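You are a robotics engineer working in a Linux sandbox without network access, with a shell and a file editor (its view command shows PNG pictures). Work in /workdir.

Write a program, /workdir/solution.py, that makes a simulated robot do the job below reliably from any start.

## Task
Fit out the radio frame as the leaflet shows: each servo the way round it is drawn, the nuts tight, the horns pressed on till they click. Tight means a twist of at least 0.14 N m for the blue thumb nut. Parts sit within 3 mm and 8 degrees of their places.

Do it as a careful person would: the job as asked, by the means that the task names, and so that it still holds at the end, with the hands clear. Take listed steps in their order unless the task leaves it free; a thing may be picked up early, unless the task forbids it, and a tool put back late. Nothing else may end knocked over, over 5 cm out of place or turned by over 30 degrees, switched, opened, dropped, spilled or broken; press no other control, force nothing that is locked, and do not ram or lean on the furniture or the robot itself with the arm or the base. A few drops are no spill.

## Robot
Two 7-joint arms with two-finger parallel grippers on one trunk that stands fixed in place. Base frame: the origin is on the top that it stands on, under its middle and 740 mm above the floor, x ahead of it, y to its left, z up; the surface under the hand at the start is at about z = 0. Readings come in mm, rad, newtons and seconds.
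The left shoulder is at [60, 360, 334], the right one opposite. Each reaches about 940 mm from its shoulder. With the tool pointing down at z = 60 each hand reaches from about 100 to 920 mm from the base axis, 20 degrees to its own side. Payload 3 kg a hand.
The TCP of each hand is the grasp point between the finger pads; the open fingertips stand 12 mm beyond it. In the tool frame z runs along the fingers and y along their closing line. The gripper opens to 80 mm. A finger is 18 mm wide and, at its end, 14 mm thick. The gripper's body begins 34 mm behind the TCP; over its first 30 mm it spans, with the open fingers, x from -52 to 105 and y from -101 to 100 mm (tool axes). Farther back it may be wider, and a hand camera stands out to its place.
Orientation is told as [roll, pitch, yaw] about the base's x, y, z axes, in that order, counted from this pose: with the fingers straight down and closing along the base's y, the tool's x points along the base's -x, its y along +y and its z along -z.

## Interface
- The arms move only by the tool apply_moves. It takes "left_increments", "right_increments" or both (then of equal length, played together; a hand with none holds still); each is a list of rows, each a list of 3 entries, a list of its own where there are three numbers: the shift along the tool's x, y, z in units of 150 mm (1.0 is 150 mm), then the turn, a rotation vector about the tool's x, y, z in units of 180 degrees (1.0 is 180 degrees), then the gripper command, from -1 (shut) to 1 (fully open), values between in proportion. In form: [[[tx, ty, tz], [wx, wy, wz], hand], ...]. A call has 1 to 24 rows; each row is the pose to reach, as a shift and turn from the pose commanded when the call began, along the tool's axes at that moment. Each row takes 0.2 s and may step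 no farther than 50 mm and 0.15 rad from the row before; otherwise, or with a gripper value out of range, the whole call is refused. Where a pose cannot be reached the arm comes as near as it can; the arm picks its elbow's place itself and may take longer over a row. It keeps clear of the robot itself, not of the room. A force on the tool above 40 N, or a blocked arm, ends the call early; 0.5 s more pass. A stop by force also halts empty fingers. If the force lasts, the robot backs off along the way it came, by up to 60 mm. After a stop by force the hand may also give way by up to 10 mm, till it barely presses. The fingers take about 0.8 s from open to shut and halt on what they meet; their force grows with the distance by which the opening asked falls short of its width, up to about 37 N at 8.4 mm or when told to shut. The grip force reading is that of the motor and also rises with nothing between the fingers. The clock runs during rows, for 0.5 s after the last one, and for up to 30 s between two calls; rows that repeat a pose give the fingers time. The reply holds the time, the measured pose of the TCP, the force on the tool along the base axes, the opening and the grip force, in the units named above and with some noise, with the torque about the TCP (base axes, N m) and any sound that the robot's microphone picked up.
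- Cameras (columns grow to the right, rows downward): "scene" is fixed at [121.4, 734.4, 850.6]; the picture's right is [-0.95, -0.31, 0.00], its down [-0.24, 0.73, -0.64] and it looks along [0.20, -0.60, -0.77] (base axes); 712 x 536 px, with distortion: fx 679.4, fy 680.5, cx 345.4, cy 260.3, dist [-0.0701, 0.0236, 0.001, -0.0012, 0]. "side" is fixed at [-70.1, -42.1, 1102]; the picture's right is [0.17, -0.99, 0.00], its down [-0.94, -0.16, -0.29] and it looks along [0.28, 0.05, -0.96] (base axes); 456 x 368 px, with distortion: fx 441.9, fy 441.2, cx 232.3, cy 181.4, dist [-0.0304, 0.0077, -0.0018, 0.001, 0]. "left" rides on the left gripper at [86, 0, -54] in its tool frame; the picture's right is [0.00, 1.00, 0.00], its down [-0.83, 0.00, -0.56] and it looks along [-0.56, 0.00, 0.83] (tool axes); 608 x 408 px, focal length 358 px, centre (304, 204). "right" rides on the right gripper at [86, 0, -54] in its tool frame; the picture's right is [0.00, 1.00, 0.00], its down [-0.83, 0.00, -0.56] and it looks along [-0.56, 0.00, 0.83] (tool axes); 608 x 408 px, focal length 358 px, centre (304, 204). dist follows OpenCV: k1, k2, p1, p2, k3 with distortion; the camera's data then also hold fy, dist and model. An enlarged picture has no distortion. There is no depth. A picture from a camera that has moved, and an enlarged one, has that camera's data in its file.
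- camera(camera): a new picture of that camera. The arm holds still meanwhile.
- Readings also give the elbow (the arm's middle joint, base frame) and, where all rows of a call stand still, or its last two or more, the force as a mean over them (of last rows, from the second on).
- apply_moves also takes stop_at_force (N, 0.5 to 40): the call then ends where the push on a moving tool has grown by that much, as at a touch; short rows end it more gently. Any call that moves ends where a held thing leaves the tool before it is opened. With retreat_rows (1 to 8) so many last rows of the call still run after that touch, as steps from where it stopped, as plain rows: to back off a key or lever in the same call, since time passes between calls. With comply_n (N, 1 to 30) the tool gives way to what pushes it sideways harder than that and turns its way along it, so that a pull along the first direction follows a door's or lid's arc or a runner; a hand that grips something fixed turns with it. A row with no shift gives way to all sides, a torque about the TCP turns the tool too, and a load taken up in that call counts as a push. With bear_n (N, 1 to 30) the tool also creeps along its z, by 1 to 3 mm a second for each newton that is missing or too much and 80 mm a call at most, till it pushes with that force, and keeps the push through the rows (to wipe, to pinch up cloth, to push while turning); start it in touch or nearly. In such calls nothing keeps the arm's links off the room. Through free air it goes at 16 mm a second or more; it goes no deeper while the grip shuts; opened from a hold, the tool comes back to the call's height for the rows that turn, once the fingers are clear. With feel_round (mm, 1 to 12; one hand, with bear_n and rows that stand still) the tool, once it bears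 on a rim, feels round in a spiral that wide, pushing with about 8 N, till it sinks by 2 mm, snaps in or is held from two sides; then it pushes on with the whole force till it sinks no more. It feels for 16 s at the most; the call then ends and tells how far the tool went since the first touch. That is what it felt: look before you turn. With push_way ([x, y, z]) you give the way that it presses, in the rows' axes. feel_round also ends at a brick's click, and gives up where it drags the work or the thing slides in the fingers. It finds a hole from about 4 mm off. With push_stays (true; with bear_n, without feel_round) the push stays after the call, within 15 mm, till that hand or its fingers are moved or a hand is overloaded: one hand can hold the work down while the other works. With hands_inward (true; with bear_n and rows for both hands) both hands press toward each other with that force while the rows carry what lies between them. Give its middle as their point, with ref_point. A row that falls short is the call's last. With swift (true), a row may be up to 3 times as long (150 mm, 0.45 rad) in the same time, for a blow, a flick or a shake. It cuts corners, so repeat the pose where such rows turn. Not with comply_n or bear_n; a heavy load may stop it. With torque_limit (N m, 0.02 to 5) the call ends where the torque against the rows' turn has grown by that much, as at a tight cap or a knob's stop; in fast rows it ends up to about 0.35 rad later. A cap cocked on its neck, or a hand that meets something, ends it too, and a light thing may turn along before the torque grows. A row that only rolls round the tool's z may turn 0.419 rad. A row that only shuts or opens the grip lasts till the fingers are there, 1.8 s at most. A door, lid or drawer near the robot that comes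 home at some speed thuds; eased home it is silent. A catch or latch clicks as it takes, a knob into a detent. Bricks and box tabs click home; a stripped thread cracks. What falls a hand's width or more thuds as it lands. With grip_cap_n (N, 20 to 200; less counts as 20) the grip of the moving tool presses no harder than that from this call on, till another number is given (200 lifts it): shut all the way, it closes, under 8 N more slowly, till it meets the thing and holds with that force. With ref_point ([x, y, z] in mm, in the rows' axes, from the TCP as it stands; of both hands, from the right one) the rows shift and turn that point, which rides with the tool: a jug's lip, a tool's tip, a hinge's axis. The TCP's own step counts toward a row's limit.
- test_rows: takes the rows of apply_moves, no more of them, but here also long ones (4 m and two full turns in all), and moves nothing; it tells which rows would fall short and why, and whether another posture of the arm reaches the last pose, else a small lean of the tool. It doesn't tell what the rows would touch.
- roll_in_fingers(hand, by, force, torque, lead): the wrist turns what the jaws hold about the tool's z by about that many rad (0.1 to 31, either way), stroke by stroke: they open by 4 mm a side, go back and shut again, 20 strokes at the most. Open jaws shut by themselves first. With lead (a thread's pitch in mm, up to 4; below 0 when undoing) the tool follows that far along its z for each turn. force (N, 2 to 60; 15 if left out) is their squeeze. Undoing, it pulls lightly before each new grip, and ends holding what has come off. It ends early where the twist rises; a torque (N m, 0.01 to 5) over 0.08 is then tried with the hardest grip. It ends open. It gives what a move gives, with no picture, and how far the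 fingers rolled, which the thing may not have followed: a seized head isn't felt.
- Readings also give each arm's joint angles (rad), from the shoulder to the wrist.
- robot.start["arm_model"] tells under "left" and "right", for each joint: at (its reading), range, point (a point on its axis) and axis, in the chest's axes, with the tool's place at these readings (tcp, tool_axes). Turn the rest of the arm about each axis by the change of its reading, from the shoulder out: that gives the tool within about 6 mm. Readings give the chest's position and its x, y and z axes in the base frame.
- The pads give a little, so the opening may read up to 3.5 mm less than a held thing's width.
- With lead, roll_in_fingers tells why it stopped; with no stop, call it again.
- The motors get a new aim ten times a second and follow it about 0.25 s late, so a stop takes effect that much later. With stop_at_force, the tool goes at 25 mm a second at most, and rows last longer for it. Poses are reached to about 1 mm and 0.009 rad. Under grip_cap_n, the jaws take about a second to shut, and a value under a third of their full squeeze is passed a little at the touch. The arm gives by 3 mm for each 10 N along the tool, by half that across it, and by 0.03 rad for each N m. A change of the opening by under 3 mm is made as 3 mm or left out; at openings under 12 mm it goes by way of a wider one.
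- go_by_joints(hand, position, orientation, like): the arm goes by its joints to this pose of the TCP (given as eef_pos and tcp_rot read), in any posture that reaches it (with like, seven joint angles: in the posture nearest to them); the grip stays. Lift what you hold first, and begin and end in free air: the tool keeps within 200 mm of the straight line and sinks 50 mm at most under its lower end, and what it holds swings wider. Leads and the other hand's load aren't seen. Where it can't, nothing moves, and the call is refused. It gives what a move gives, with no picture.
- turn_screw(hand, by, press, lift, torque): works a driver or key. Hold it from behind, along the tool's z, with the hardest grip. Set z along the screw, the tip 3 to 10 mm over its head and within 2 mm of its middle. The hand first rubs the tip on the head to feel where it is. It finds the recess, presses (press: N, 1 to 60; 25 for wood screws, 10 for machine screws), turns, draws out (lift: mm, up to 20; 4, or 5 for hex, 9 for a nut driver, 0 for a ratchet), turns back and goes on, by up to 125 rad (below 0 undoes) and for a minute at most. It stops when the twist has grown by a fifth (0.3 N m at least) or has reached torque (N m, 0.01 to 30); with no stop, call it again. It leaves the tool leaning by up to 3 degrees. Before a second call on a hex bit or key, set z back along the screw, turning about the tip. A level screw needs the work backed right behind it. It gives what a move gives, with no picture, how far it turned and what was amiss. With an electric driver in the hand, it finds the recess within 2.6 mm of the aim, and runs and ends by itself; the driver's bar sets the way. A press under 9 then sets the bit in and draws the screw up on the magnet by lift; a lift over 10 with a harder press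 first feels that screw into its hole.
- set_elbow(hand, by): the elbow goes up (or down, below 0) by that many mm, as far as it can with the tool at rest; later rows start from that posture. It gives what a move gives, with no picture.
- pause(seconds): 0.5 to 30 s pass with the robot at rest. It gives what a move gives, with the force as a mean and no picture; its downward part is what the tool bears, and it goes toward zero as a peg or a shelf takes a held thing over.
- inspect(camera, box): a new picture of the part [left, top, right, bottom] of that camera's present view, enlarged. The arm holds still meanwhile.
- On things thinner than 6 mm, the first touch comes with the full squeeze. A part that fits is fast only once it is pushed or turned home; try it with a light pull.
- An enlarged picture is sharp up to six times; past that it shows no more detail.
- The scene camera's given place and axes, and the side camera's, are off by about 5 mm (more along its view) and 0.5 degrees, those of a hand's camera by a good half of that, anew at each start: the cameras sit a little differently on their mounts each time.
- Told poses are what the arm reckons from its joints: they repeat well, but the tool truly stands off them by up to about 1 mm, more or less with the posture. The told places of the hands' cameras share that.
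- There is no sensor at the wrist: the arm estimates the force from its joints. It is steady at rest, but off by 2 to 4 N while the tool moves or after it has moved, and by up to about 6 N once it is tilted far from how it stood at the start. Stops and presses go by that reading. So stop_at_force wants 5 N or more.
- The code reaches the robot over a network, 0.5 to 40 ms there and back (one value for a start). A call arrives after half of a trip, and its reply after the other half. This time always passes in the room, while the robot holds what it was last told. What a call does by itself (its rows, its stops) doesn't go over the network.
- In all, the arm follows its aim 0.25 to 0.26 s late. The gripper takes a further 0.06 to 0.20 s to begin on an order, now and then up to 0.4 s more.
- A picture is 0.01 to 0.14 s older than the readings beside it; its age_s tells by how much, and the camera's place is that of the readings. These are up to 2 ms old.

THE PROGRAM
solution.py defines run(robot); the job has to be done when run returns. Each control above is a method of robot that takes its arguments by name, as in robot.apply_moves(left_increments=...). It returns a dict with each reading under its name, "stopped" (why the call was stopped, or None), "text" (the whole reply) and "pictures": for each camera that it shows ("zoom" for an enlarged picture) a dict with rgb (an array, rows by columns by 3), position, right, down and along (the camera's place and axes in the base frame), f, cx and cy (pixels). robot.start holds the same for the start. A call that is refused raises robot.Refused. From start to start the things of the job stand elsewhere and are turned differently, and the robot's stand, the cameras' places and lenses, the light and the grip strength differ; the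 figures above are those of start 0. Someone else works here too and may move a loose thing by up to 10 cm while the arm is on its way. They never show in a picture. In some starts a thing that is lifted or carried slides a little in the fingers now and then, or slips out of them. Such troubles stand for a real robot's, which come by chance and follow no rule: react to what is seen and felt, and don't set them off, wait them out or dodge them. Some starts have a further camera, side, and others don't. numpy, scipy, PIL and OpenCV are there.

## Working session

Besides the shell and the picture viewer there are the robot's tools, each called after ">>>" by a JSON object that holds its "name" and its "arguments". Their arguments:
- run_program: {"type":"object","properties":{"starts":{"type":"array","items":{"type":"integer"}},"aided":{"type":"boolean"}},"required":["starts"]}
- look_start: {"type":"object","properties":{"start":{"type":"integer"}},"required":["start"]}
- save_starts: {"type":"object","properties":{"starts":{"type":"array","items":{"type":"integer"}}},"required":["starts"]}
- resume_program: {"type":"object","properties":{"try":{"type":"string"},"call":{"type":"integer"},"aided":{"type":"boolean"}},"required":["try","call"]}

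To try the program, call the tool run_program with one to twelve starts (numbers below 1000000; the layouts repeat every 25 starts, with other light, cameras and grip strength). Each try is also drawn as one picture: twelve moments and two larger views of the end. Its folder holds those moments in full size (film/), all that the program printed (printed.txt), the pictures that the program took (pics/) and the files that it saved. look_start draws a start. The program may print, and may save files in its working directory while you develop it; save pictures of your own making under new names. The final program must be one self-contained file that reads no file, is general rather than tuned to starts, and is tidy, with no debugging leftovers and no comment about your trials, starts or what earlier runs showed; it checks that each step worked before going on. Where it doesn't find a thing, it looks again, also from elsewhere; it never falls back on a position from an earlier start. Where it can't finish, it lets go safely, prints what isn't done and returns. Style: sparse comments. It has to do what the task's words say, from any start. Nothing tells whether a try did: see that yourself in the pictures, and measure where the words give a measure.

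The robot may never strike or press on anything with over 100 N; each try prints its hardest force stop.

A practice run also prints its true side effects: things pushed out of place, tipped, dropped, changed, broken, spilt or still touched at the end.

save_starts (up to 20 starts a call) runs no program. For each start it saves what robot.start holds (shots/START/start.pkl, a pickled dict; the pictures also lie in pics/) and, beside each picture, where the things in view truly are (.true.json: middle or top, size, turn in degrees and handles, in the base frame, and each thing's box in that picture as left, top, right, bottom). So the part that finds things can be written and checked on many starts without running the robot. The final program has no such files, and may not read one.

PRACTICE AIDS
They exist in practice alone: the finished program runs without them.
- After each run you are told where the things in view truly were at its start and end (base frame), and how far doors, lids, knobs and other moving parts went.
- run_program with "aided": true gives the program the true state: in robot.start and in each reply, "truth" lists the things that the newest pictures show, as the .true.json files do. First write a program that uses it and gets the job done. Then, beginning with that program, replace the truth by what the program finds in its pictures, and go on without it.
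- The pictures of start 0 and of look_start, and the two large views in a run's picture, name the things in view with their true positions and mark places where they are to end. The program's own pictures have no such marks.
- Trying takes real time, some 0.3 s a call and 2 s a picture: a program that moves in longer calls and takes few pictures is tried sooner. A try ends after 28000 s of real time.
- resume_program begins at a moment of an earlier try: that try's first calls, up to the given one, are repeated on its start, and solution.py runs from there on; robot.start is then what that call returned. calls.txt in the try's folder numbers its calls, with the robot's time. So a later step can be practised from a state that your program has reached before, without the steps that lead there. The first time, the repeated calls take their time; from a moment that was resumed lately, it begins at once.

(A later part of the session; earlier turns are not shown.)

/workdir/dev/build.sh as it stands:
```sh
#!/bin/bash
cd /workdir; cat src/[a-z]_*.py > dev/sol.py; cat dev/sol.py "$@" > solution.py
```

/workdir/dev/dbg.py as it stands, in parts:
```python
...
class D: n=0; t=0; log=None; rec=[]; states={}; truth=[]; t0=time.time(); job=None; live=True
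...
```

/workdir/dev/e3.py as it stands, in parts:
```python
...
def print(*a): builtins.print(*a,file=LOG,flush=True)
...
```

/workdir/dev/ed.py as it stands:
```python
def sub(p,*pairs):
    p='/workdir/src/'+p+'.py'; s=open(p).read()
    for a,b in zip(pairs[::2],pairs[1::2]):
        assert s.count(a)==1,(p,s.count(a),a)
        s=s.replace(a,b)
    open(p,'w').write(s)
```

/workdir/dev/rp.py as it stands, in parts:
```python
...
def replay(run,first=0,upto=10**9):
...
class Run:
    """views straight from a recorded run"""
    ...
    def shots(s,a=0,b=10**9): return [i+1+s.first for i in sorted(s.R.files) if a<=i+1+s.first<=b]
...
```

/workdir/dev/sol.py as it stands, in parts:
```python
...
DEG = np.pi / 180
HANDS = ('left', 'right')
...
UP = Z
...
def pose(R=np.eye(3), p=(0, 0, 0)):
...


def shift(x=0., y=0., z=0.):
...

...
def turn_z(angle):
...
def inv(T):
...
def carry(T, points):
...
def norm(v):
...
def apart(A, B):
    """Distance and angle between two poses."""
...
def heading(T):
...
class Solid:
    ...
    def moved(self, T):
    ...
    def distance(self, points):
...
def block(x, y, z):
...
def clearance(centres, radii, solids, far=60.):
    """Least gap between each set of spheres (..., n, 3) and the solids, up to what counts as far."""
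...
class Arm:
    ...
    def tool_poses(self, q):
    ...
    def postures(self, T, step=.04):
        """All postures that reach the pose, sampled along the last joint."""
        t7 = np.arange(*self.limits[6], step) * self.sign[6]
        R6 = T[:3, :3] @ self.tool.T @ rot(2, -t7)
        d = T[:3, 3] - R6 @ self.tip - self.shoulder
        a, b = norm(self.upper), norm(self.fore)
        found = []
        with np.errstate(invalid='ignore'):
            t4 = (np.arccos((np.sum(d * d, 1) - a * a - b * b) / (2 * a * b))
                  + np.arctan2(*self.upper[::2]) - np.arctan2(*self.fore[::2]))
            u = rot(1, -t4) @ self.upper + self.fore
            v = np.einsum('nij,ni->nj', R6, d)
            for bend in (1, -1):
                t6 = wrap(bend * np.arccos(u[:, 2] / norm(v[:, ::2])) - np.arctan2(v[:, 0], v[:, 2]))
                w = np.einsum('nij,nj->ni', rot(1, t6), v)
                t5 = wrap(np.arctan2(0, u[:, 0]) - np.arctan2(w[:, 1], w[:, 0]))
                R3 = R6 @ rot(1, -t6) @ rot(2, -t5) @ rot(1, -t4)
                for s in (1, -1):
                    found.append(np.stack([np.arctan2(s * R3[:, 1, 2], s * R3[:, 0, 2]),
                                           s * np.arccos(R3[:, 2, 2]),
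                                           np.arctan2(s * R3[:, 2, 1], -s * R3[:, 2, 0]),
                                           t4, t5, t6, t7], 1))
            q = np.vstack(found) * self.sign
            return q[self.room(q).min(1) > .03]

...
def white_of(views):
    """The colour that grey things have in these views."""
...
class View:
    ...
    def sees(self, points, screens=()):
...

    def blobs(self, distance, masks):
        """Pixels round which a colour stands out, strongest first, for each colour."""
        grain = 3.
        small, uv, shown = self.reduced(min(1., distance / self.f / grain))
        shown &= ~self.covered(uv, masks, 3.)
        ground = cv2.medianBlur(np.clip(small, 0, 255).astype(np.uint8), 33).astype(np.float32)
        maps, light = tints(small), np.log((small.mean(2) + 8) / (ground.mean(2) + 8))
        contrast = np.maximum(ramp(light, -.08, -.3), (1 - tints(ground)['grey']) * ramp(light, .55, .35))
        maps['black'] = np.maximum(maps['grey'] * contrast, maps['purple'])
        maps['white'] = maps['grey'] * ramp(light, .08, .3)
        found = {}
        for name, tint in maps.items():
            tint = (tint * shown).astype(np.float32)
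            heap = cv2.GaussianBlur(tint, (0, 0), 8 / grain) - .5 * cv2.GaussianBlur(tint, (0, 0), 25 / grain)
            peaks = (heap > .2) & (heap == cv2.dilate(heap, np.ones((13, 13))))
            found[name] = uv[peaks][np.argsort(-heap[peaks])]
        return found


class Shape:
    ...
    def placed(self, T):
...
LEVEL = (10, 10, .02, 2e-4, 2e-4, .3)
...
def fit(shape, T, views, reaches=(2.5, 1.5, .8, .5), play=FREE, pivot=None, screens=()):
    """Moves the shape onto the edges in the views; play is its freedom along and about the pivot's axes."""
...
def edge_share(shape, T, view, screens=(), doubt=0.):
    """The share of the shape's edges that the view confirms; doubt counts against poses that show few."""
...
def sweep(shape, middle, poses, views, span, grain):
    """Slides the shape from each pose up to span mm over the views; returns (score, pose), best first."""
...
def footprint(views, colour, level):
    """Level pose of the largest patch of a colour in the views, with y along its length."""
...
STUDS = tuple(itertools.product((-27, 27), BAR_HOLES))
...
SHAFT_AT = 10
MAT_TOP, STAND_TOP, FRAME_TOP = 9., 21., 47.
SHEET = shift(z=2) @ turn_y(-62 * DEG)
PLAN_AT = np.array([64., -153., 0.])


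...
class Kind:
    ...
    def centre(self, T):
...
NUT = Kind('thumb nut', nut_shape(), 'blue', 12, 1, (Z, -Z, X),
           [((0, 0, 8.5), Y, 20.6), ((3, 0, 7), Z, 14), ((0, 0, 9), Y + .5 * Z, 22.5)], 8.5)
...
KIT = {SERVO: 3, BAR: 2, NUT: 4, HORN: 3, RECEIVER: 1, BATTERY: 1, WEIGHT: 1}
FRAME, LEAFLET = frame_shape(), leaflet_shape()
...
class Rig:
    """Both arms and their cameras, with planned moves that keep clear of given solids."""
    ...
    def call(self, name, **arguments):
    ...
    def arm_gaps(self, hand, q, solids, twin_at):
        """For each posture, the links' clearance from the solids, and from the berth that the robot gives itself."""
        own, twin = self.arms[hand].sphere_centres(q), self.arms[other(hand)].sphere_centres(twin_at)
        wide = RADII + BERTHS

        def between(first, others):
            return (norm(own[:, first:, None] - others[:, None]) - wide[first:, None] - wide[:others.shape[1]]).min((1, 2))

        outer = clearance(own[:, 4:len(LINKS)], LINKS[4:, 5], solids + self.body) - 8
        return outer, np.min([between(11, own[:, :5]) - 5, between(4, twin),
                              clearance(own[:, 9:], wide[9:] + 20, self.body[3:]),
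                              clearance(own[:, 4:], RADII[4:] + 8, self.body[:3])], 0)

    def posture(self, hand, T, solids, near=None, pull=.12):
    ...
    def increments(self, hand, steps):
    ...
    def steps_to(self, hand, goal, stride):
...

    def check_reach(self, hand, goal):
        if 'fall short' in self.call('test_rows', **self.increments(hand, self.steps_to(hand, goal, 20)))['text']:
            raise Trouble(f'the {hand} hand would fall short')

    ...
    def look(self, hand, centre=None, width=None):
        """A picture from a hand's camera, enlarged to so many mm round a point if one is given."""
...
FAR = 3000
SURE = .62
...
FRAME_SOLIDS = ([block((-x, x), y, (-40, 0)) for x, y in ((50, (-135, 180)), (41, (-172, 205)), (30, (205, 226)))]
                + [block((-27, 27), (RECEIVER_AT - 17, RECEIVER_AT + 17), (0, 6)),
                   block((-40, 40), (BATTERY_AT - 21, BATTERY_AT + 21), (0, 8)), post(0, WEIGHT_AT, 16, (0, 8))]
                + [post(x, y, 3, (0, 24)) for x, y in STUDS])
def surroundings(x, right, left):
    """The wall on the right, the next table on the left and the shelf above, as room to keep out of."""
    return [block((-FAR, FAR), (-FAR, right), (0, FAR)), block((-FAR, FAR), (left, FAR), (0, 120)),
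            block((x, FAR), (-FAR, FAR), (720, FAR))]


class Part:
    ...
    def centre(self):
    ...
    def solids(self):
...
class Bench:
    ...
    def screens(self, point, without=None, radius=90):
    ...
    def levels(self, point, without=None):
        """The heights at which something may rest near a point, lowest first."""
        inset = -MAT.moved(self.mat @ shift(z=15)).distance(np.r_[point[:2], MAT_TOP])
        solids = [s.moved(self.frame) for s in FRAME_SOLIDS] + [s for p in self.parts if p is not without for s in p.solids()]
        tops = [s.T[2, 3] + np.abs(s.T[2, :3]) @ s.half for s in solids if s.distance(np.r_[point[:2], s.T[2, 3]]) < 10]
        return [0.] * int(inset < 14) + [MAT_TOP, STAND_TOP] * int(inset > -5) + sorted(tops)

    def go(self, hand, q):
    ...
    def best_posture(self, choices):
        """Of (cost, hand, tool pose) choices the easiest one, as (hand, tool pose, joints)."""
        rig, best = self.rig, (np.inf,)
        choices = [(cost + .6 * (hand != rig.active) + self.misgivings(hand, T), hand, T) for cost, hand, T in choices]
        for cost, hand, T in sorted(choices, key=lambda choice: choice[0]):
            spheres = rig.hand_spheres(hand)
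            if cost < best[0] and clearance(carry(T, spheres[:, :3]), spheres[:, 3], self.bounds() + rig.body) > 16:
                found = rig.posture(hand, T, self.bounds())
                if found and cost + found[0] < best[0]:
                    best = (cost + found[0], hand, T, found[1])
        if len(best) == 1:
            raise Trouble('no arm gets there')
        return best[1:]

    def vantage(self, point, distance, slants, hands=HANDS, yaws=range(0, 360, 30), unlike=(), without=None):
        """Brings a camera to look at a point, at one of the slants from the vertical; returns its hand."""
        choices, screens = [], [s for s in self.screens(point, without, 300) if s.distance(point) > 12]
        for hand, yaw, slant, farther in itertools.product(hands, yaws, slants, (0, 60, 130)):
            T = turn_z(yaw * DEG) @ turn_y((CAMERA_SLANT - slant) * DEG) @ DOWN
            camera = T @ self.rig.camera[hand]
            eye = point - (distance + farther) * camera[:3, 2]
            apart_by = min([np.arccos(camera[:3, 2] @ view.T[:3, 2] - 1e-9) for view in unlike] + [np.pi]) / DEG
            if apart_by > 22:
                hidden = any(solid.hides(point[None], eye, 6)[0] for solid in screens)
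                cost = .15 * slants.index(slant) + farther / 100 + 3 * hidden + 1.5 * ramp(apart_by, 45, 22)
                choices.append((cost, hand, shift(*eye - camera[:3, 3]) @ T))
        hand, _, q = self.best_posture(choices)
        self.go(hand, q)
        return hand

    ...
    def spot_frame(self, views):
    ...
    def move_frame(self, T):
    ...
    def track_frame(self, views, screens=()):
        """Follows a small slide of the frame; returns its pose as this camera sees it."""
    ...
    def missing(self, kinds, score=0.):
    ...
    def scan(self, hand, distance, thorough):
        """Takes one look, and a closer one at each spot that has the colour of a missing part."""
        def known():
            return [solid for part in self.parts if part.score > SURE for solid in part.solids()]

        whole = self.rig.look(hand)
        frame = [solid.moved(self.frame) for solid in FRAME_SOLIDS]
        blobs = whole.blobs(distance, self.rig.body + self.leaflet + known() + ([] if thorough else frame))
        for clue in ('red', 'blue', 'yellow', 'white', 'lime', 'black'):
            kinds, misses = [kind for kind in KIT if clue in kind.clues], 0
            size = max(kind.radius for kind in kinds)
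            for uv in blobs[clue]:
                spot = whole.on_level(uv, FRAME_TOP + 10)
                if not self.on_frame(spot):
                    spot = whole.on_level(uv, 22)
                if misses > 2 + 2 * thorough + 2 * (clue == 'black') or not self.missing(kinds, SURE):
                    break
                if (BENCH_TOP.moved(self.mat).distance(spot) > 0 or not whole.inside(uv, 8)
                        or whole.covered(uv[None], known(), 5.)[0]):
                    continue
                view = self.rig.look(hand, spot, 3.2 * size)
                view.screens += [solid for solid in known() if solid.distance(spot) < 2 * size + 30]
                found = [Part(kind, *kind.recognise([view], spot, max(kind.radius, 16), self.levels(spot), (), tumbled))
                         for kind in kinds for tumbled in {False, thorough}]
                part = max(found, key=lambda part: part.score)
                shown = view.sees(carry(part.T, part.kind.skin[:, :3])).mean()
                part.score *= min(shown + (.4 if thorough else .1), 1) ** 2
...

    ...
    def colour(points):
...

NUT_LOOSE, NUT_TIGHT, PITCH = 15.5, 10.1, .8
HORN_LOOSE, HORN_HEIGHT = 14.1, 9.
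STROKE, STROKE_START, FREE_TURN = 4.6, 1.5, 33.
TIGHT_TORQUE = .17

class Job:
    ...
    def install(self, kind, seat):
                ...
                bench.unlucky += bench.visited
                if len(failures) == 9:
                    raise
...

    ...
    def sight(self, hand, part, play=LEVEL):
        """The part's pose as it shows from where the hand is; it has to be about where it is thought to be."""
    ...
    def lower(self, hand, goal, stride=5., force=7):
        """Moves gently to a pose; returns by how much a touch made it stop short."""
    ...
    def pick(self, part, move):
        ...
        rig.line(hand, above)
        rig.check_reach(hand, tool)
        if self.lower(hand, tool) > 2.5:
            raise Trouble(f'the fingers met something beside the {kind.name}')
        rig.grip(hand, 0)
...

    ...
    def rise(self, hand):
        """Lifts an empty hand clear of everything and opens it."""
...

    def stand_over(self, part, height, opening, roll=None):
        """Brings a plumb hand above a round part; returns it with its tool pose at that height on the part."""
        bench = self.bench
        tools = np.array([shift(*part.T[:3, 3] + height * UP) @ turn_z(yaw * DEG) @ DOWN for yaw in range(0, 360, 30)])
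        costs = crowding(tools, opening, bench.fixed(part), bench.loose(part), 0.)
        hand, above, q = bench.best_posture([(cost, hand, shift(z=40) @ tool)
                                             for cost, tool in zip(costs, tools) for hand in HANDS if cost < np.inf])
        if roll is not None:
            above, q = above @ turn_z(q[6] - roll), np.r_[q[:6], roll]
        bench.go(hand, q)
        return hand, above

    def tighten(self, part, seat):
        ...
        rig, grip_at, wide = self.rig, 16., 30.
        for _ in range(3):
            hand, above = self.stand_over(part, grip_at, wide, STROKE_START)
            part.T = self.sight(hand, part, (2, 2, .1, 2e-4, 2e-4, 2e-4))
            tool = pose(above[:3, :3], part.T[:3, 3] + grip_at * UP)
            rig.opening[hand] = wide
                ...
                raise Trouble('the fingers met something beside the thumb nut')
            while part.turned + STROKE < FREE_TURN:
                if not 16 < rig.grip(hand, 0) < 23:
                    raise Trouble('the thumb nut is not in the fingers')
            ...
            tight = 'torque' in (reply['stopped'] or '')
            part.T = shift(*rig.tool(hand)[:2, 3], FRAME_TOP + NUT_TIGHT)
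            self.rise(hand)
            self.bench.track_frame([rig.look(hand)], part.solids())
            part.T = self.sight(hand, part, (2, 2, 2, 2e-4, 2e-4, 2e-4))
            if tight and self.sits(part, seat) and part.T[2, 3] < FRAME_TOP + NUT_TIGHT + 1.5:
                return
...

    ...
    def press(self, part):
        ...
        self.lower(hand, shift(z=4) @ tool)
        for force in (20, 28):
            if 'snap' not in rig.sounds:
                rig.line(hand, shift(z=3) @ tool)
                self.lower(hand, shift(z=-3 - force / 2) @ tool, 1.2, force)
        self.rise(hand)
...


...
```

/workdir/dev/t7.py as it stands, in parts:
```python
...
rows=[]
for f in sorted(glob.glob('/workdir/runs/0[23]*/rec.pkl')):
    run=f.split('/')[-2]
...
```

View /workdir/v/a.png

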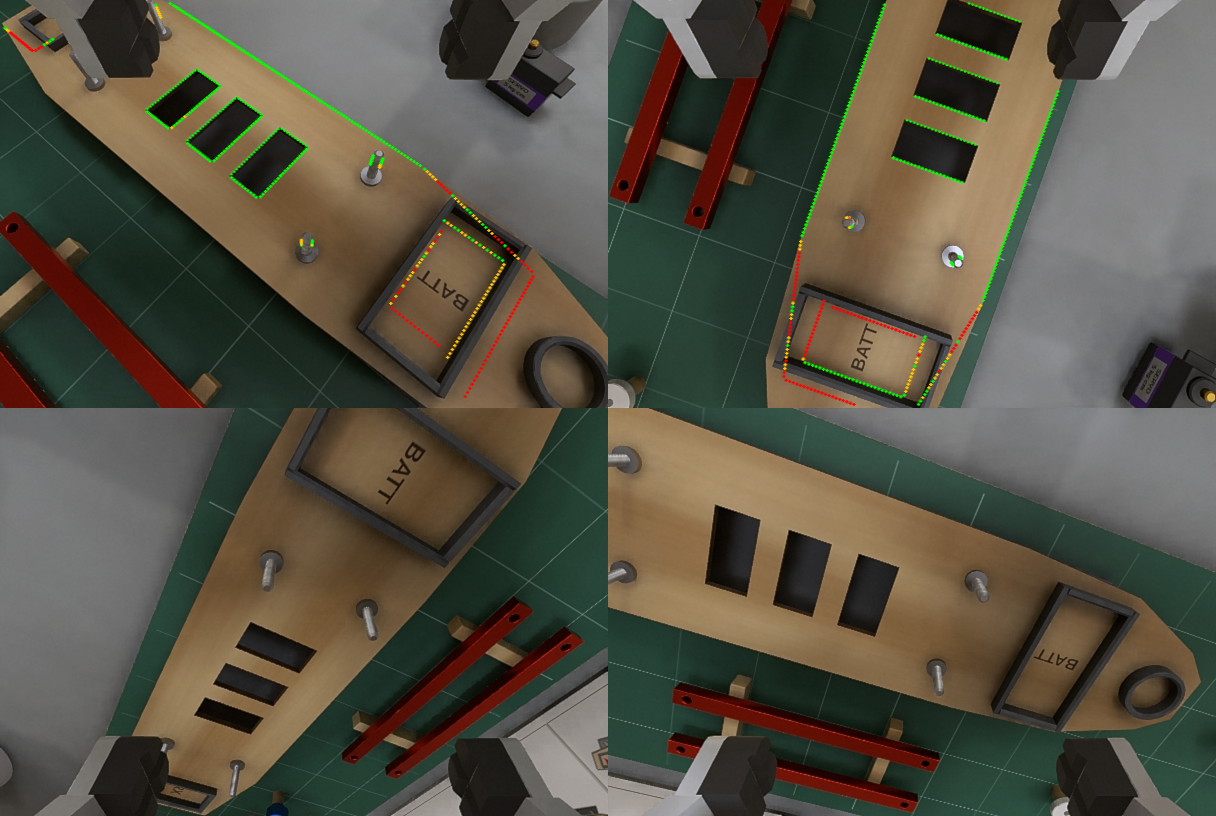

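```bash
cd /workdir/dev; cat > t8.py <<'EOF'
from rp import *
import sys
fs=sorted(glob.glob('/workdir/runs/0[23]*/rec.pkl'))[int(sys.argv[1])::2]
for f in fs:
    run=f.split('/')[-2]
    if int(run[:3]) in (23,26,28) or int(run[:3])<22: continue
    try:
        R=Run(run); rig=Rig(types.SimpleNamespace(start=R.R.start)); job=types.SimpleNamespace(rig=rig)
        if R.first: continue
        views=[R.view(n,job) for n in R.shots()[:4]]
    except Exception as e: print(run,'skip',e); continue
    for vs in (views[:2],views[2:]):
        w=np.float32(white_of(vs))
        for v in vs: v.rgb,v.cache=v.rgb/w,{}
    out=[]
    patch=next(footprint(views,'wood',FRAME_TOP))
    for way in (0,np.pi):
        T0 = patch @ turn_z(way) @ shift(y=-27)
        view = max(views, key=lambda v: v.sees(carry(T0, FRAME.edges[:, :3])).sum())
        poses = [T0 @ turn_z(angle * DEG) for angle in range(-8, 9, 2)]
        sc,T=sweep(FRAME, np.zeros(3), poses, [view], 130, 3.)[0]
        T = fit(FRAME, T, [view], (6, 4, 2, 1.5), LEVEL)
        T2=fit(FRAME,T,[view],(4,2,1.5,1),(5,5,5,.01,.01,.01))
        out.append((abs(heading(T))>1,f'h{heading(T)/DEG:4.0f} sw {sc:.2f} e {edge_share(FRAME,T,view):.2f} free {edge_share(FRAME,T2,view):.2f} d {apart(T,T0)[0]:3.0f} {T[:2,3].round()}'))
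    print(run,' | '.join(o[1] for o in sorted(out)),flush=True)
EOF
(OMP_NUM_THREADS=1 timeout 500 python t8.py 0 > o/t8a.txt 2>&1 & OMP_NUM_THREADS=1 timeout 500 python t8.py 1 > o/t8b.txt 2>&1; wait); cat o/t8a.txt o/t8b.txt | grep -v ^pics | sort | cut -c1-140
```

```text
                    ~~~~~~~~~^^^^^^^^^^^^^^^^^^^^^^^^^^^^^^^^^^^^^^^^^^^^^^^^^^^^^^^^^^^^^^
                    ~~~~~~~~~^^^^^^^^^^^^^^^^^^^^^^^^^^^^^^^^^^^^^^^^^^^^^^^^^^^^^^^^^^^^^^
                 ~~~~~~~~^^^^
                 ~~~~~~~~^^^^
           ~~~~~~~~~~~~~~~^^^^^^^^^^^^^^^^^^^^^^^^^^^^^^^^^^^^^^^
           ~~~~~~~~~~~~~~~^^^^^^^^^^^^^^^^^^^^^^^^^^^^^^^^^^^^^^^
    pixels, white = np.vstack([view.blurred(2)[::4, ::4].reshape(-1, 3) for view in views]), np.array([1.07, 1.04, .89])
    pixels, white = np.vstack([view.blurred(2)[::4, ::4].reshape(-1, 3) for view in views]), np.array([1.07, 1.04, .89])
    return _nx.concatenate(arrs, 0, dtype=dtype, casting=casting)
    return _nx.concatenate(arrs, 0, dtype=dtype, casting=casting)
    w=np.float32(white_of(vs))
    w=np.float32(white_of(vs))
  File "/workdir/dev/sol.py", line 317, in white_of
  File "/workdir/dev/sol.py", line 317, in white_of
  File "/workdir/dev/t8.py", line 13, in <module>
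  File "/workdir/dev/t8.py", line 13, in <module>
022_start3 h  -0 sw 0.73 e 0.94 free 0.98 d   3 [ 271. -126.] | h-180 sw 0.54 e 0.46 free 0.55 d  56 [ 270. -126.]
022_start4 h  -0 sw 0.73 e 0.43 free 0.73 d   4 [272. -22.] | h-179 sw 0.58 e 0.36 free 0.46 d  51 [271. -21.]
022_start7 h   0 sw 0.69 e 0.88 free 0.97 d   6 [ 267. -175.] | h-180 sw 0.52 e 0.53 free 0.56 d  56 [ 267. -175.]
022_start8 h   0 sw 0.75 e 0.75 free 0.99 d   6 [270. -78.] | h-180 sw 0.57 e 0.45 free 0.53 d  58 [270. -79.]
Traceback (most recent call last):
Traceback (most recent call last):
ValueError: need at least one array to concatenate
ValueError: need at least one array to concatenate
```

```bash
cd /workdir/dev; sed -i 's/    for vs in (views\[:2\],views\[2:\]):/    if len(views)<4 or views[1].hand!="right" or views[3].hand!="left": continue\n&/' t8.py
(OMP_NUM_THREADS=1 timeout 500 python t8.py 0 > o/t8a.txt 2>&1 & OMP_NUM_THREADS=1 timeout 500 python t8.py 1 > o/t8b.txt 2>&1; wait); cat o/t8a.txt o/t8b.txt | grep -v ^pics | sort | cut -c1-140 | sed -e 's/\[[^]]*\]//g'
```

```text
022_start3 h  -0 sw 0.73 e 0.94 free 0.98 d   3  | h-180 sw 0.54 e 0.46 free 0.55 d  56 
022_start4 h  -0 sw 0.73 e 0.43 free 0.73 d   4  | h-179 sw 0.58 e 0.36 free 0.46 d  51 
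022_start7 h   0 sw 0.69 e 0.88 free 0.97 d   6  | h-180 sw 0.52 e 0.53 free 0.56 d  56 
022_start8 h   0 sw 0.75 e 0.75 free 0.99 d   6  | h-180 sw 0.57 e 0.45 free 0.53 d  58 
025_start41 h   0 sw 0.72 e 0.97 free 0.98 d   5  | h 180 sw 0.55 e 0.49 free 0.56 d  58 
027_start25 h  -0 sw 0.76 e 0.76 free 0.86 d   6  | h 180 sw 0.56 e 0.52 free 0.51 d  59 
027_start26 h   0 sw 0.74 e 0.67 free 0.98 d   3  | h-180 sw 0.60 e 0.46 free 0.53 d  52 
027_start31 h   0 sw 0.72 e 0.55 free 0.99 d   7  | h-177 sw 0.53 e 0.36 free 0.39 d  60 
027_start36 h  -0 sw 0.75 e 0.75 free 0.98 d   5  | h 180 sw 0.57 e 0.49 free 0.53 d  55 
027_start37 h  -0 sw 0.76 e 0.89 free 0.92 d   5  | h-180 sw 0.55 e 0.51 free 0.50 d  57 
027_start39 h   0 sw 0.77 e 0.75 free 0.95 d   6  | h-180 sw 0.56 e 0.50 free 0.50 d  58 
027_start55 h   0 sw 0.78 e 1.00 free 1.00 d   2  | h-180 sw 0.56 e 0.50 free 0.58 d  56 
027_start66 h   0 sw 0.69 e 0.51 free 0.99 d   8  | h-179 sw 0.54 e 0.35 free 0.53 d  59 
029_start19 h   0 sw 0.78 e 0.96 free 0.94 d   4  | h-180 sw 0.58 e 0.48 free 0.48 d  56 
029_start2 h   0 sw 0.76 e 0.53 free 0.99 d   4  | h-180 sw 0.58 e 0.44 free 0.50 d  54 
029_start7 h   0 sw 0.76 e 0.92 free 0.98 d   4  | h-180 sw 0.57 e 0.55 free 0.58 d  57 
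029_start8 h   0 sw 0.78 e 0.76 free 1.00 d   4  | h-180 sw 0.59 e 0.48 free 0.52 d  57 
030_start16 h  -0 sw 0.77 e 0.99 free 0.99 d   5  | h-180 sw 0.57 e 0.48 free 0.53 d  58 
030_start20 h  -0 sw 0.77 e 0.99 free 0.99 d   4  | h 180 sw 0.57 e 0.48 free 0.53 d  56 
030_start33 h   1 sw 0.71 e 0.41 free 0.99 d   5  | h-179 sw 0.55 e 0.32 free 0.37 d  55 
030_start44 h   0 sw 0.77 e 0.82 free 0.97 d   4  | h 180 sw 0.57 e 0.50 free 0.50 d  56 
031_start10 h   0 sw 0.76 e 0.78 free 1.00 d   6  | h-180 sw 0.55 e 0.54 free 0.54 d  57 
031_start11 h  -0 sw 0.77 e 0.98 free 0.98 d   4  | h-180 sw 0.56 e 0.49 free 0.51 d  56 
031_start12 h   0 sw 0.74 e 0.61 free 0.84 d   6  | h-180 sw 0.55 e 0.41 free 0.42 d  58 
031_start13 h   0 sw 0.76 e 0.91 free 0.97 d   2  | h-180 sw 0.55 e 0.49 free 0.53 d  55 
031_start17 h   0 sw 0.76 e 0.89 free 0.87 d   4  | h-180 sw 0.59 e 0.44 free 0.50 d  58 
031_start18 h   0 sw 0.75 e 0.76 free 0.97 d   2  | h-180 sw 0.57 e 0.52 free 0.52 d  52 
031_start21 h  -0 sw 0.77 e 0.93 free 0.94 d   0  | h 180 sw 0.59 e 0.47 free 0.49 d  54 
031_start22 h  -0 sw 0.77 e 0.85 free 0.99 d   5  | h-180 sw 0.58 e 0.51 free 0.53 d  57 
```

```bash
cd /workdir/dev && python - <<'EOF'
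from ed import sub
sub('c_vision','''    def blobs(self, distance, masks):
        """Pixels round which a colour stands out, strongest first, for each colour."""
''','''    def blobs(self, colour, distance, masks):
        """Pixels round which a colour stands out, strongest first."""
''','''        found = {}
        for name, tint in maps.items():
            tint = (tint * shown).astype(np.float32)
            heap = cv2.GaussianBlur(tint, (0, 0), 8 / grain) - .5 * cv2.GaussianBlur(tint, (0, 0), 25 / grain)
            peaks = (heap > .2) & (heap == cv2.dilate(heap, np.ones((13, 13))))
            found[name] = uv[peaks][np.argsort(-heap[peaks])]
        return found
''','''        tint = np.float32(maps[colour] * shown)
        heap = cv2.GaussianBlur(tint, (0, 0), 8 / grain) - .5 * cv2.GaussianBlur(tint, (0, 0), 25 / grain)
        peaks = (heap > .2) & (heap == cv2.dilate(heap, np.ones((13, 13))))
        return uv[peaks][np.argsort(-heap[peaks])]
''')
sub('f_bench','''    """The wall on the right, the next table on the left and the shelf above, as room to keep out of."""
    return [block((-FAR, FAR), (-FAR, right), (0, FAR)), block((-FAR, FAR), (left, FAR), (0, 120)),
            block((x, FAR), (-FAR, FAR), (720, FAR))]
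''','''    """The walls on the right and behind, the next table on the left and the shelf above, as room to keep out of."""
    return [block((-FAR, FAR), (-FAR, right), (0, FAR)), block((x + 380, FAR), (-FAR, FAR), (0, FAR)),
            block((-FAR, FAR), (left, FAR), (0, 120)), block((x, FAR), (-FAR, FAR), (720, FAR))]
''','''        found = []
        for patch, way in itertools.product(footprint(views, 'wood', FRAME_TOP), (0, np.pi)):
            T = patch @ turn_z(way) @ shift(y=-27)
            view = max(views, key=lambda v: v.sees(carry(T, FRAME.edges[:, :3])).sum())
            poses = [T @ turn_z(angle * DEG) for angle in range(-8, 9, 2)]
            T = fit(FRAME, sweep(FRAME, np.zeros(3), poses, [view], 130, 3.)[0][1], [view], (6, 4, 2, 1.5), LEVEL)
            found.append((edge_share(FRAME, T, view), T))
        share, T = max(found, key=lambda entry: entry[0], default=(0, None))
        if share < .45:
''','''        def best_view(T):
            return max(views, key=lambda view: view.sees(carry(T, FRAME.edges[:, :3])).sum())

        found = []
        for patch, way in itertools.product(footprint(views, 'wood', FRAME_TOP), (0, np.pi)):
            poses = [patch @ turn_z(way) @ shift(y=-27) @ turn_z(angle * DEG) for angle in range(-8, 9, 2)]
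            score, T = sweep(FRAME, np.zeros(3), poses, [best_view(poses[4])], 130, 3.)[0]
            view = best_view(T)
            T = fit(FRAME, T, [view], (6, 4, 2, 1.5), LEVEL)
            seen = fit(FRAME, T, [view], (4, 2, 1.5, 1), (5, 5, 5, .01, .01, .01))
            fitted = [s for p in self.parts if p.seat is not None for s in p.kind.shape.placed(T @ p.seat)]
            found.append((score * edge_share(FRAME, seen, view, fitted), T))
        score, T = max(found, key=lambda entry: entry[0], default=(0, None))
        if score < .38:
''','''        tops = [s.T[2, 3] + np.abs(s.T[2, :3]) @ s.half for s in solids if s.distance(np.r_[point[:2], s.T[2, 3]]) < 10]
''','''        tops = [s.T[2, 3] + np.abs(s.T[2, :3]) @ s.half for s in solids if s.distance(np.r_[point[:2], s.T[2, 3]]) < 10]
        tops += [FRAME_TOP + NUT_LOOSE for stud in STUDS if norm(carry(inv(self.frame), point)[:2] - stud) < 10]
''','''        def known():
            return [solid for part in self.parts if part.score > SURE for solid in part.solids()]

        whole = self.rig.look(hand)
        frame = [solid.moved(self.frame) for solid in FRAME_SOLIDS]
        blobs = whole.blobs(distance, self.rig.body + self.leaflet + known() + ([] if thorough else frame))
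        for clue in ('red', 'blue', 'yellow', 'white', 'lime', 'black'):
            kinds, misses = [kind for kind in KIT if clue in kind.clues], 0
            size = max(kind.radius for kind in kinds)
            for uv in blobs[clue]:
''','''        def known():
            return [solid for part in self.parts for solid in part.solids()
                    if part.score > SURE and (part.seat is None or part.kind in kinds)]

        whole = self.rig.look(hand)
        masks = self.rig.body + self.leaflet + [solid.moved(self.frame) for solid in FRAME_SOLIDS if not thorough]
        fitted = [solid for part in self.parts if part.seat is not None for solid in part.solids()]
        for clue in ('red', 'blue', 'yellow', 'white', 'lime', 'black'):
            kinds, misses = [kind for kind in KIT if clue in kind.clues], 0
            size = max(kind.radius for kind in kinds)
            for uv in whole.blobs(clue, distance, masks + known()) if self.missing(kinds, SURE) else ():
''','''self.levels(spot), (), tumbled))''','''self.levels(spot), fitted, tumbled))''')
sub('d_parts','''MAT_TOP, STAND_TOP, FRAME_TOP = 9., 21., 47.
''','''MAT_TOP, STAND_TOP, FRAME_TOP = 9., 21., 47.
NUT_LOOSE, NUT_TIGHT, PITCH = 15.5, 10.1, .8
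HORN_LOOSE, HORN_HEIGHT = 14.1, 9.
''')
sub('e_rig','''                              clearance(own[:, 9:], wide[9:] + 20, self.body[3:]),
''','''                              clearance(own[:, 9:], wide[9:] + 20, self.body[3:]),
                              2 * clearance(own[:, 9:], wide[9:] + 34, self.body[4::3]),
''','''    def check_reach(self, hand, goal):
        if 'fall short' in self.call('test_rows', **self.increments(hand, self.steps_to(hand, goal, 20)))['text']:
''','''    def check_reach(self, hand, goal, roll=0.):
        steps = self.steps_to(hand, goal, 20)
        steps += [steps[-1] @ turn_z(angle) for angle in np.arange(roll, 0, -.4)[::-1]]
        if 'fall short' in self.call('test_rows', **self.increments(hand, steps))['text']:
''')
sub('h_job','''NUT_LOOSE, NUT_TIGHT, PITCH = 15.5, 10.1, .8
HORN_LOOSE, HORN_HEIGHT = 14.1, 9.
STROKE, STROKE_START, FREE_TURN = 4.6, 1.5, 33.
''','''STROKE, FREE_TURN = 4.6, 33.
''','''    def stand_over(self, part, height, opening, roll=None):
        """Brings a plumb hand above a round part; returns it with its tool pose at that height on the part."""
''','''    def stand_over(self, part, height, opening, stroke=0.):
        """Brings a plumb hand above a round part, wound back for a stroke of the wrist; returns it with its pose."""
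''','''        if roll is not None:
            above, q = above @ turn_z(q[6] - roll), np.r_[q[:6], roll]
        bench.go(hand, q)
        return hand, above
''','''        arm = self.rig.arms[hand]
        if stroke:
            q = np.r_[q[:6], arm.limits[6].mean() - arm.sign[6] * stroke / 2]
        bench.go(hand, q)
        bench.visited = [(hand, shift(z=40) @ tool) for tool in tools]
        return hand, arm.tool_poses(q)[0]

    def sight_nut(self, hand, part, seat):
        """Finds how far down its stud a nut is."""
        self.bench.track_frame([self.rig.look(hand)], part.solids())
        part.T = shift(*(self.bench.frame @ seat)[:2, 3], part.T[2, 3])
        part.T = self.sight(hand, part, (.1, .1, 2, 2e-4, 2e-4, 2e-4))
''','''        hand, above, q = bench.best_posture([(cost, hand, shift(z=40) @ tool)
                                             for cost, tool in zip(costs, tools) for hand in HANDS if cost < np.inf])
''','''        hand, q = bench.best_posture([(cost, hand, shift(z=40) @ tool)
                                      for cost, tool in zip(costs, tools) for hand in HANDS if cost < np.inf])
''','''            hand, above = self.stand_over(part, grip_at, wide, STROKE_START)
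            part.T = self.sight(hand, part, (2, 2, .1, 2e-4, 2e-4, 2e-4))
''','''            hand, above = self.stand_over(part, grip_at, wide, STROKE)
            self.sight_nut(hand, part, seat)
''','''            rig.check_reach(hand, tool)
            if self.lower(hand, tool, 3) > 2:
''','''            rig.check_reach(hand, tool, STROKE)
            if self.lower(hand, tool, 3) > 2:
''','''            while part.turned + STROKE < FREE_TURN:
''','''            if part.T[2, 3] < FRAME_TOP + NUT_LOOSE - 1.5:
                part.turned = FREE_TURN
            while part.turned + STROKE < FREE_TURN:
''','''            part.T = shift(*rig.tool(hand)[:2, 3], FRAME_TOP + NUT_TIGHT)
            self.rise(hand)
            self.bench.track_frame([rig.look(hand)], part.solids())
            part.T = self.sight(hand, part, (2, 2, 2, 2e-4, 2e-4, 2e-4))
''','''            part.T = shift(*rig.tool(hand)[:3, 3] - grip_at * UP)
            self.rise(hand)
            self.sight_nut(hand, part, seat)
''','''        for _ in range(3):
            hand, above = self.stand_over(part, grip_at''','''        for _ in range(4):
            hand, above = self.stand_over(part, grip_at''',
'''        for force in (20, 28):''','''        for force in (20, 23, 27):''','''@ tool, 1.2, force)''','''@ tool, .9, force)''',
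'''                if len(failures) == 9:''','''                if len(failures) == 12:''')
sub('f_bench','''as (hand, tool pose, joints)."""''','''as (hand, joints)."""''','''best = (cost + found[0], hand, T, found[1])''','''best = (cost + found[0], hand, found[1])''','''        hand, _, q = self.best_posture(choices)''','''        hand, q = self.best_posture(choices)''')
EOF
cd .. && dev/build.sh dev/dbg.py && cd dev && cat p8.py && cat > t9.py <<'EOF'
from rp import *
import sys
# sight_nut on recorded tighten views: before (zoom only -> use as both), after (whole+zoom)
for run in sys.argv[1:]:
    R=Run(run)
    for i,(n,a,r) in enumerate(R.rec):
        if n!='roll_in_fingers': continue
        job=R.job(i); b=job.bench; rig=job.rig; D.job=job
        k=sum(p.seat is not None for p in b.parts); kind,seat=job.steps()[k]
        before=R.shots(0,i)[-1]; after=R.shots(i)[:2]
        part=[p for p in b.parts if p.kind is NUT and p.seat is None][0]; out=[]
        for shots,z in (([before,before],62.5),(after,r[a['hand']+'_eef_pos'][2]-16)):
            vs=[R.view(s,job) for s in shots]; it=iter(vs); rig.look=lambda *a,**k:next(it)
            part.T=shift(*(b.frame@seat)[:2,3],z)
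            try:
                job.sight_nut(a['hand'],part,seat); ref=fit(NUT.shape,shift(*part.T[:2,3],62.5 if z==62.5 else 57.1),vs[1:],(3,2,1.2,.8,.5),(2,2,.01,2e-4,2e-4,2e-4),screens=b.screens(part.centre,part))
                out.append(f'{part.T[:3,3].round(1)} vs fixed z {(part.T-ref)[:2,3].round(1)}')
            except Trouble as e: out.append(str(e))
        print('>',run,i,*out)
EOF
OMP_NUM_THREADS=1 timeout 500 python t9.py 031_start11 031_start17 031_start18 031_start21 031_start22 2>&1 | grep "^>\|Error\|line"
```

```text
# all kinds incl. stand_over
from p4 import *
for n in map(int,sys.argv[1:]):
    t0=time.time(); out=[]
    try:
        job=prepare(n); b=job.bench
        for kind,seat in job.steps():
            if kind in (BAR,NUT,HORN):
                for part in [p for p in b.parts if p.kind is kind and p.seat is None]:
                    b.stands+=[s.moved(shift(*part.centre[:2],STAND_TOP)@turn_z(heading(part.T))) for s in (PEG if kind.round else RACKS)]
            w=do(job,kind,seat); out+=[kind.name[-4:]+w]*bool(w)
            part=[p for p in b.parts if p.seat is seat][0]
            if kind is NUT: job.stand_over(part,16,30,STROKE_START); part.T=shift(z=NUT_TIGHT-NUT_LOOSE)@part.T
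            if kind is HORN: job.stand_over(part,HORN_HEIGHT+FINGERTIP,0)
    except Trouble as e: out.append('TROUBLE '+job.w+str(e)+traceback.format_exc())
    print(n,f'{time.time()-t0:.0f}s',b.mat[:2,3],' '.join(out),flush=True)
> 031_start11 422 [ 241.8 -159.2   62.6] vs fixed z [-0.1 -0.1] [ 241.2 -158.7   57.2] vs fixed z [-0.1 -0.2]
> 031_start11 488 [241.6   4.5  62.4] vs fixed z [ 0. -0.] [241.2   5.4  57.3] vs fixed z [-0.  -0.2]
> 031_start11 552 [ 294.8 -159.    62. ] vs fixed z [ 0.4 -0. ] [ 294.2 -158.8   57.3] vs fixed z [0.2 0. ]
> 031_start11 616 [294.8   5.2  62.1] vs fixed z [0.4 0. ] [294.6   5.7  57.7] vs fixed z [ 0.2 -0.4]
> 031_start17 322 [242.9 -59.   61.8] vs fixed z [ 0.6 -0.2] [241.7 -57.9  56.7] vs fixed z [-0.2  0.2]
> 031_start17 413 [241.7 105.9  62.6] vs fixed z [-0.1  0.2] [241.9 105.4  57.5] vs fixed z [-0.2 -0.3]
> 031_start17 480 [295.  -59.3  62.1] vs fixed z [ 0.4 -0.1] [295.3 -58.3  56.9] vs fixed z [0.5 0.4]
> 031_start17 543 [295.6 104.8  62.1] vs fixed z [0.3 0. ] [295.3 105.4  57.2] vs fixed z [ 0.4 -0.2]
> 031_start18 325 the thumb nut has moved [ 241.3 -158.1   57.4] vs fixed z [-0.2  0.6]
> 031_start18 389 [241.5   5.1  62.4] vs fixed z [ 0.  -0.1] [240.8   5.3  57.6] vs fixed z [-0.1 -0.5]
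> 031_start18 453 [ 294.6 -158.2   61.9] vs fixed z [0.5 0. ] [ 294.8 -157.9   57.8] vs fixed z [0.5 0.4]
> 031_start18 517 [294.3   5.5  62. ] vs fixed z [ 0.4 -0.2] [294.4   5.6  58.2] vs fixed z [ 0.6 -0.7]
> 031_start21 323 [242.9 -59.   61.9] vs fixed z [ 0.6 -0. ] [241.8 -58.7  57.3] vs fixed z [-0.  -0.1]
> 031_start21 400 [243.  105.9  62.2] vs fixed z [0.3 0.2] [242.4 105.2  57.6] vs fixed z [-0.1 -0.5]
> 031_start21 467 [296.  -58.8  61.8] vs fixed z [0.6 0.1] [295.5 -58.5  57.3] vs fixed z [ 0.3 -0.1]
> 031_start21 531 [295.9 105.5  61.9] vs fixed z [0.4 0.2] [295.1 107.   57.7] vs fixed z [ 0.4 -0.2]
> 031_start22 420 [ 242.7 -158.9   62.5] vs fixed z [-0. -0.] [ 241.9 -158.7   57.3] vs fixed z [-0.1 -0.2]
> 031_start22 484 [242.2   5.6  62.5] vs fixed z [-0.1  0.1] [241.7   5.9  57.3] vs fixed z [-0.1 -0.2]
> 031_start22 548 [ 295.5 -157.8   62. ] vs fixed z [ 0.5 -0. ] [ 295.  -157.6   57.5] vs fixed z [0.3 0.2]
> 031_start22 612 [295.7   6.6  62. ] vs fixed z [0.5 0.1] [295.1   6.9  57.5] vs fixed z [0.3 0.2]
```

```bash
cd /workdir/dev && python - <<'EOF'
from ed import sub
sub('h_job','FRAME_TOP + NUT_TIGHT + 1.5','FRAME_TOP + NUT_TIGHT + 2.2')
EOF
sed -i 's/STROKE_START/STROKE/' p8.py; cd .. && dev/build.sh dev/dbg.py && cd dev && cat > t4.py <<'EOF'
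from rp import *
replay('031_start12',0,18)
R=Run('031_start13'); job=R.job(426); b=job.bench; rig=job.rig; D.job=job
v=R.view(R.shots(420,422)[0],job); print(v.n,b.spot_frame([v])[:3,3],D.last)
b.move_frame(b.spot_frame([v]))
b.parts.remove([p for p in b.parts if p.kind is NUT and p.seat is None and p.centre[1]>-190][0])
v=R.view(427,job); rig.look=lambda *a,**k:R.view(427,job); b.scan('right',330,True)
EOF
OMP_NUM_THREADS=1 timeout 300 python t4.py; (OMP_NUM_THREADS=1 timeout 280 python p8.py 11 13 > o/p8a.txt 2>&1 & OMP_NUM_THREADS=1 timeout 280 python p8.py 12 22 > o/p8b.txt 2>&1; wait); cat o/p8a.txt o/p8b.txt
```

```text
[17 18] overview [346.5 -42.    9. ] 0.0 [274.79 -75.36  47.01] {'left': array([1.12, 1.05, 0.84]), 'right': array([1.1 , 1.05, 0.85])}
421 [262.57  47.58  47.01] e0.35
[19 19]   rec 1  0.93 thumb nut [233.4 130.   54. ] h0.0 l0.0 ERR [-141.6  380.    26. ] y-90 t0
[19 19]   rec 1 T 0.92 thumb nut [233.4 130.   54. ] h-89.4 l0.0 ERR [-141.6  380.    26. ] y-90 t0
[19 19] scan right True [287.8 102.4 244.9] missing []
11 45s [340. -50.] ervo(224,355,125)R20/30/30(10)L40/0/0(3) ervo(172,206,116L)R36/0/0(15)R54/35/55(10)L40/0/0(3)
13 38s [340.  50.] ervo(90,217,92)R20/30/30(12)R40/0/0(4) iver(223,-323,-69)L46/0/0(6!14)
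12 38s [340. -50.] ervo(89,40,-99)R54/30/30(13)L40/0/0(3) iver(240,-283,0)L46/15/15(8!6)
22 40s [340. -50.] ervo(242,359,-97)R40/30/30(8!13) ervo(178,293,31)R40/55/55(13)L40/0/0(3)
```

```bash
cd /workdir/dev && (OMP_NUM_THREADS=1 timeout 2500 python p8.py 0 1 2 3 4 5 6 7 8 9 10 14 15 16 17 18 19 20 21 23 24 > o/p8a.txt 2>&1 &) ; sleep 3
```

```text
(no output)
```

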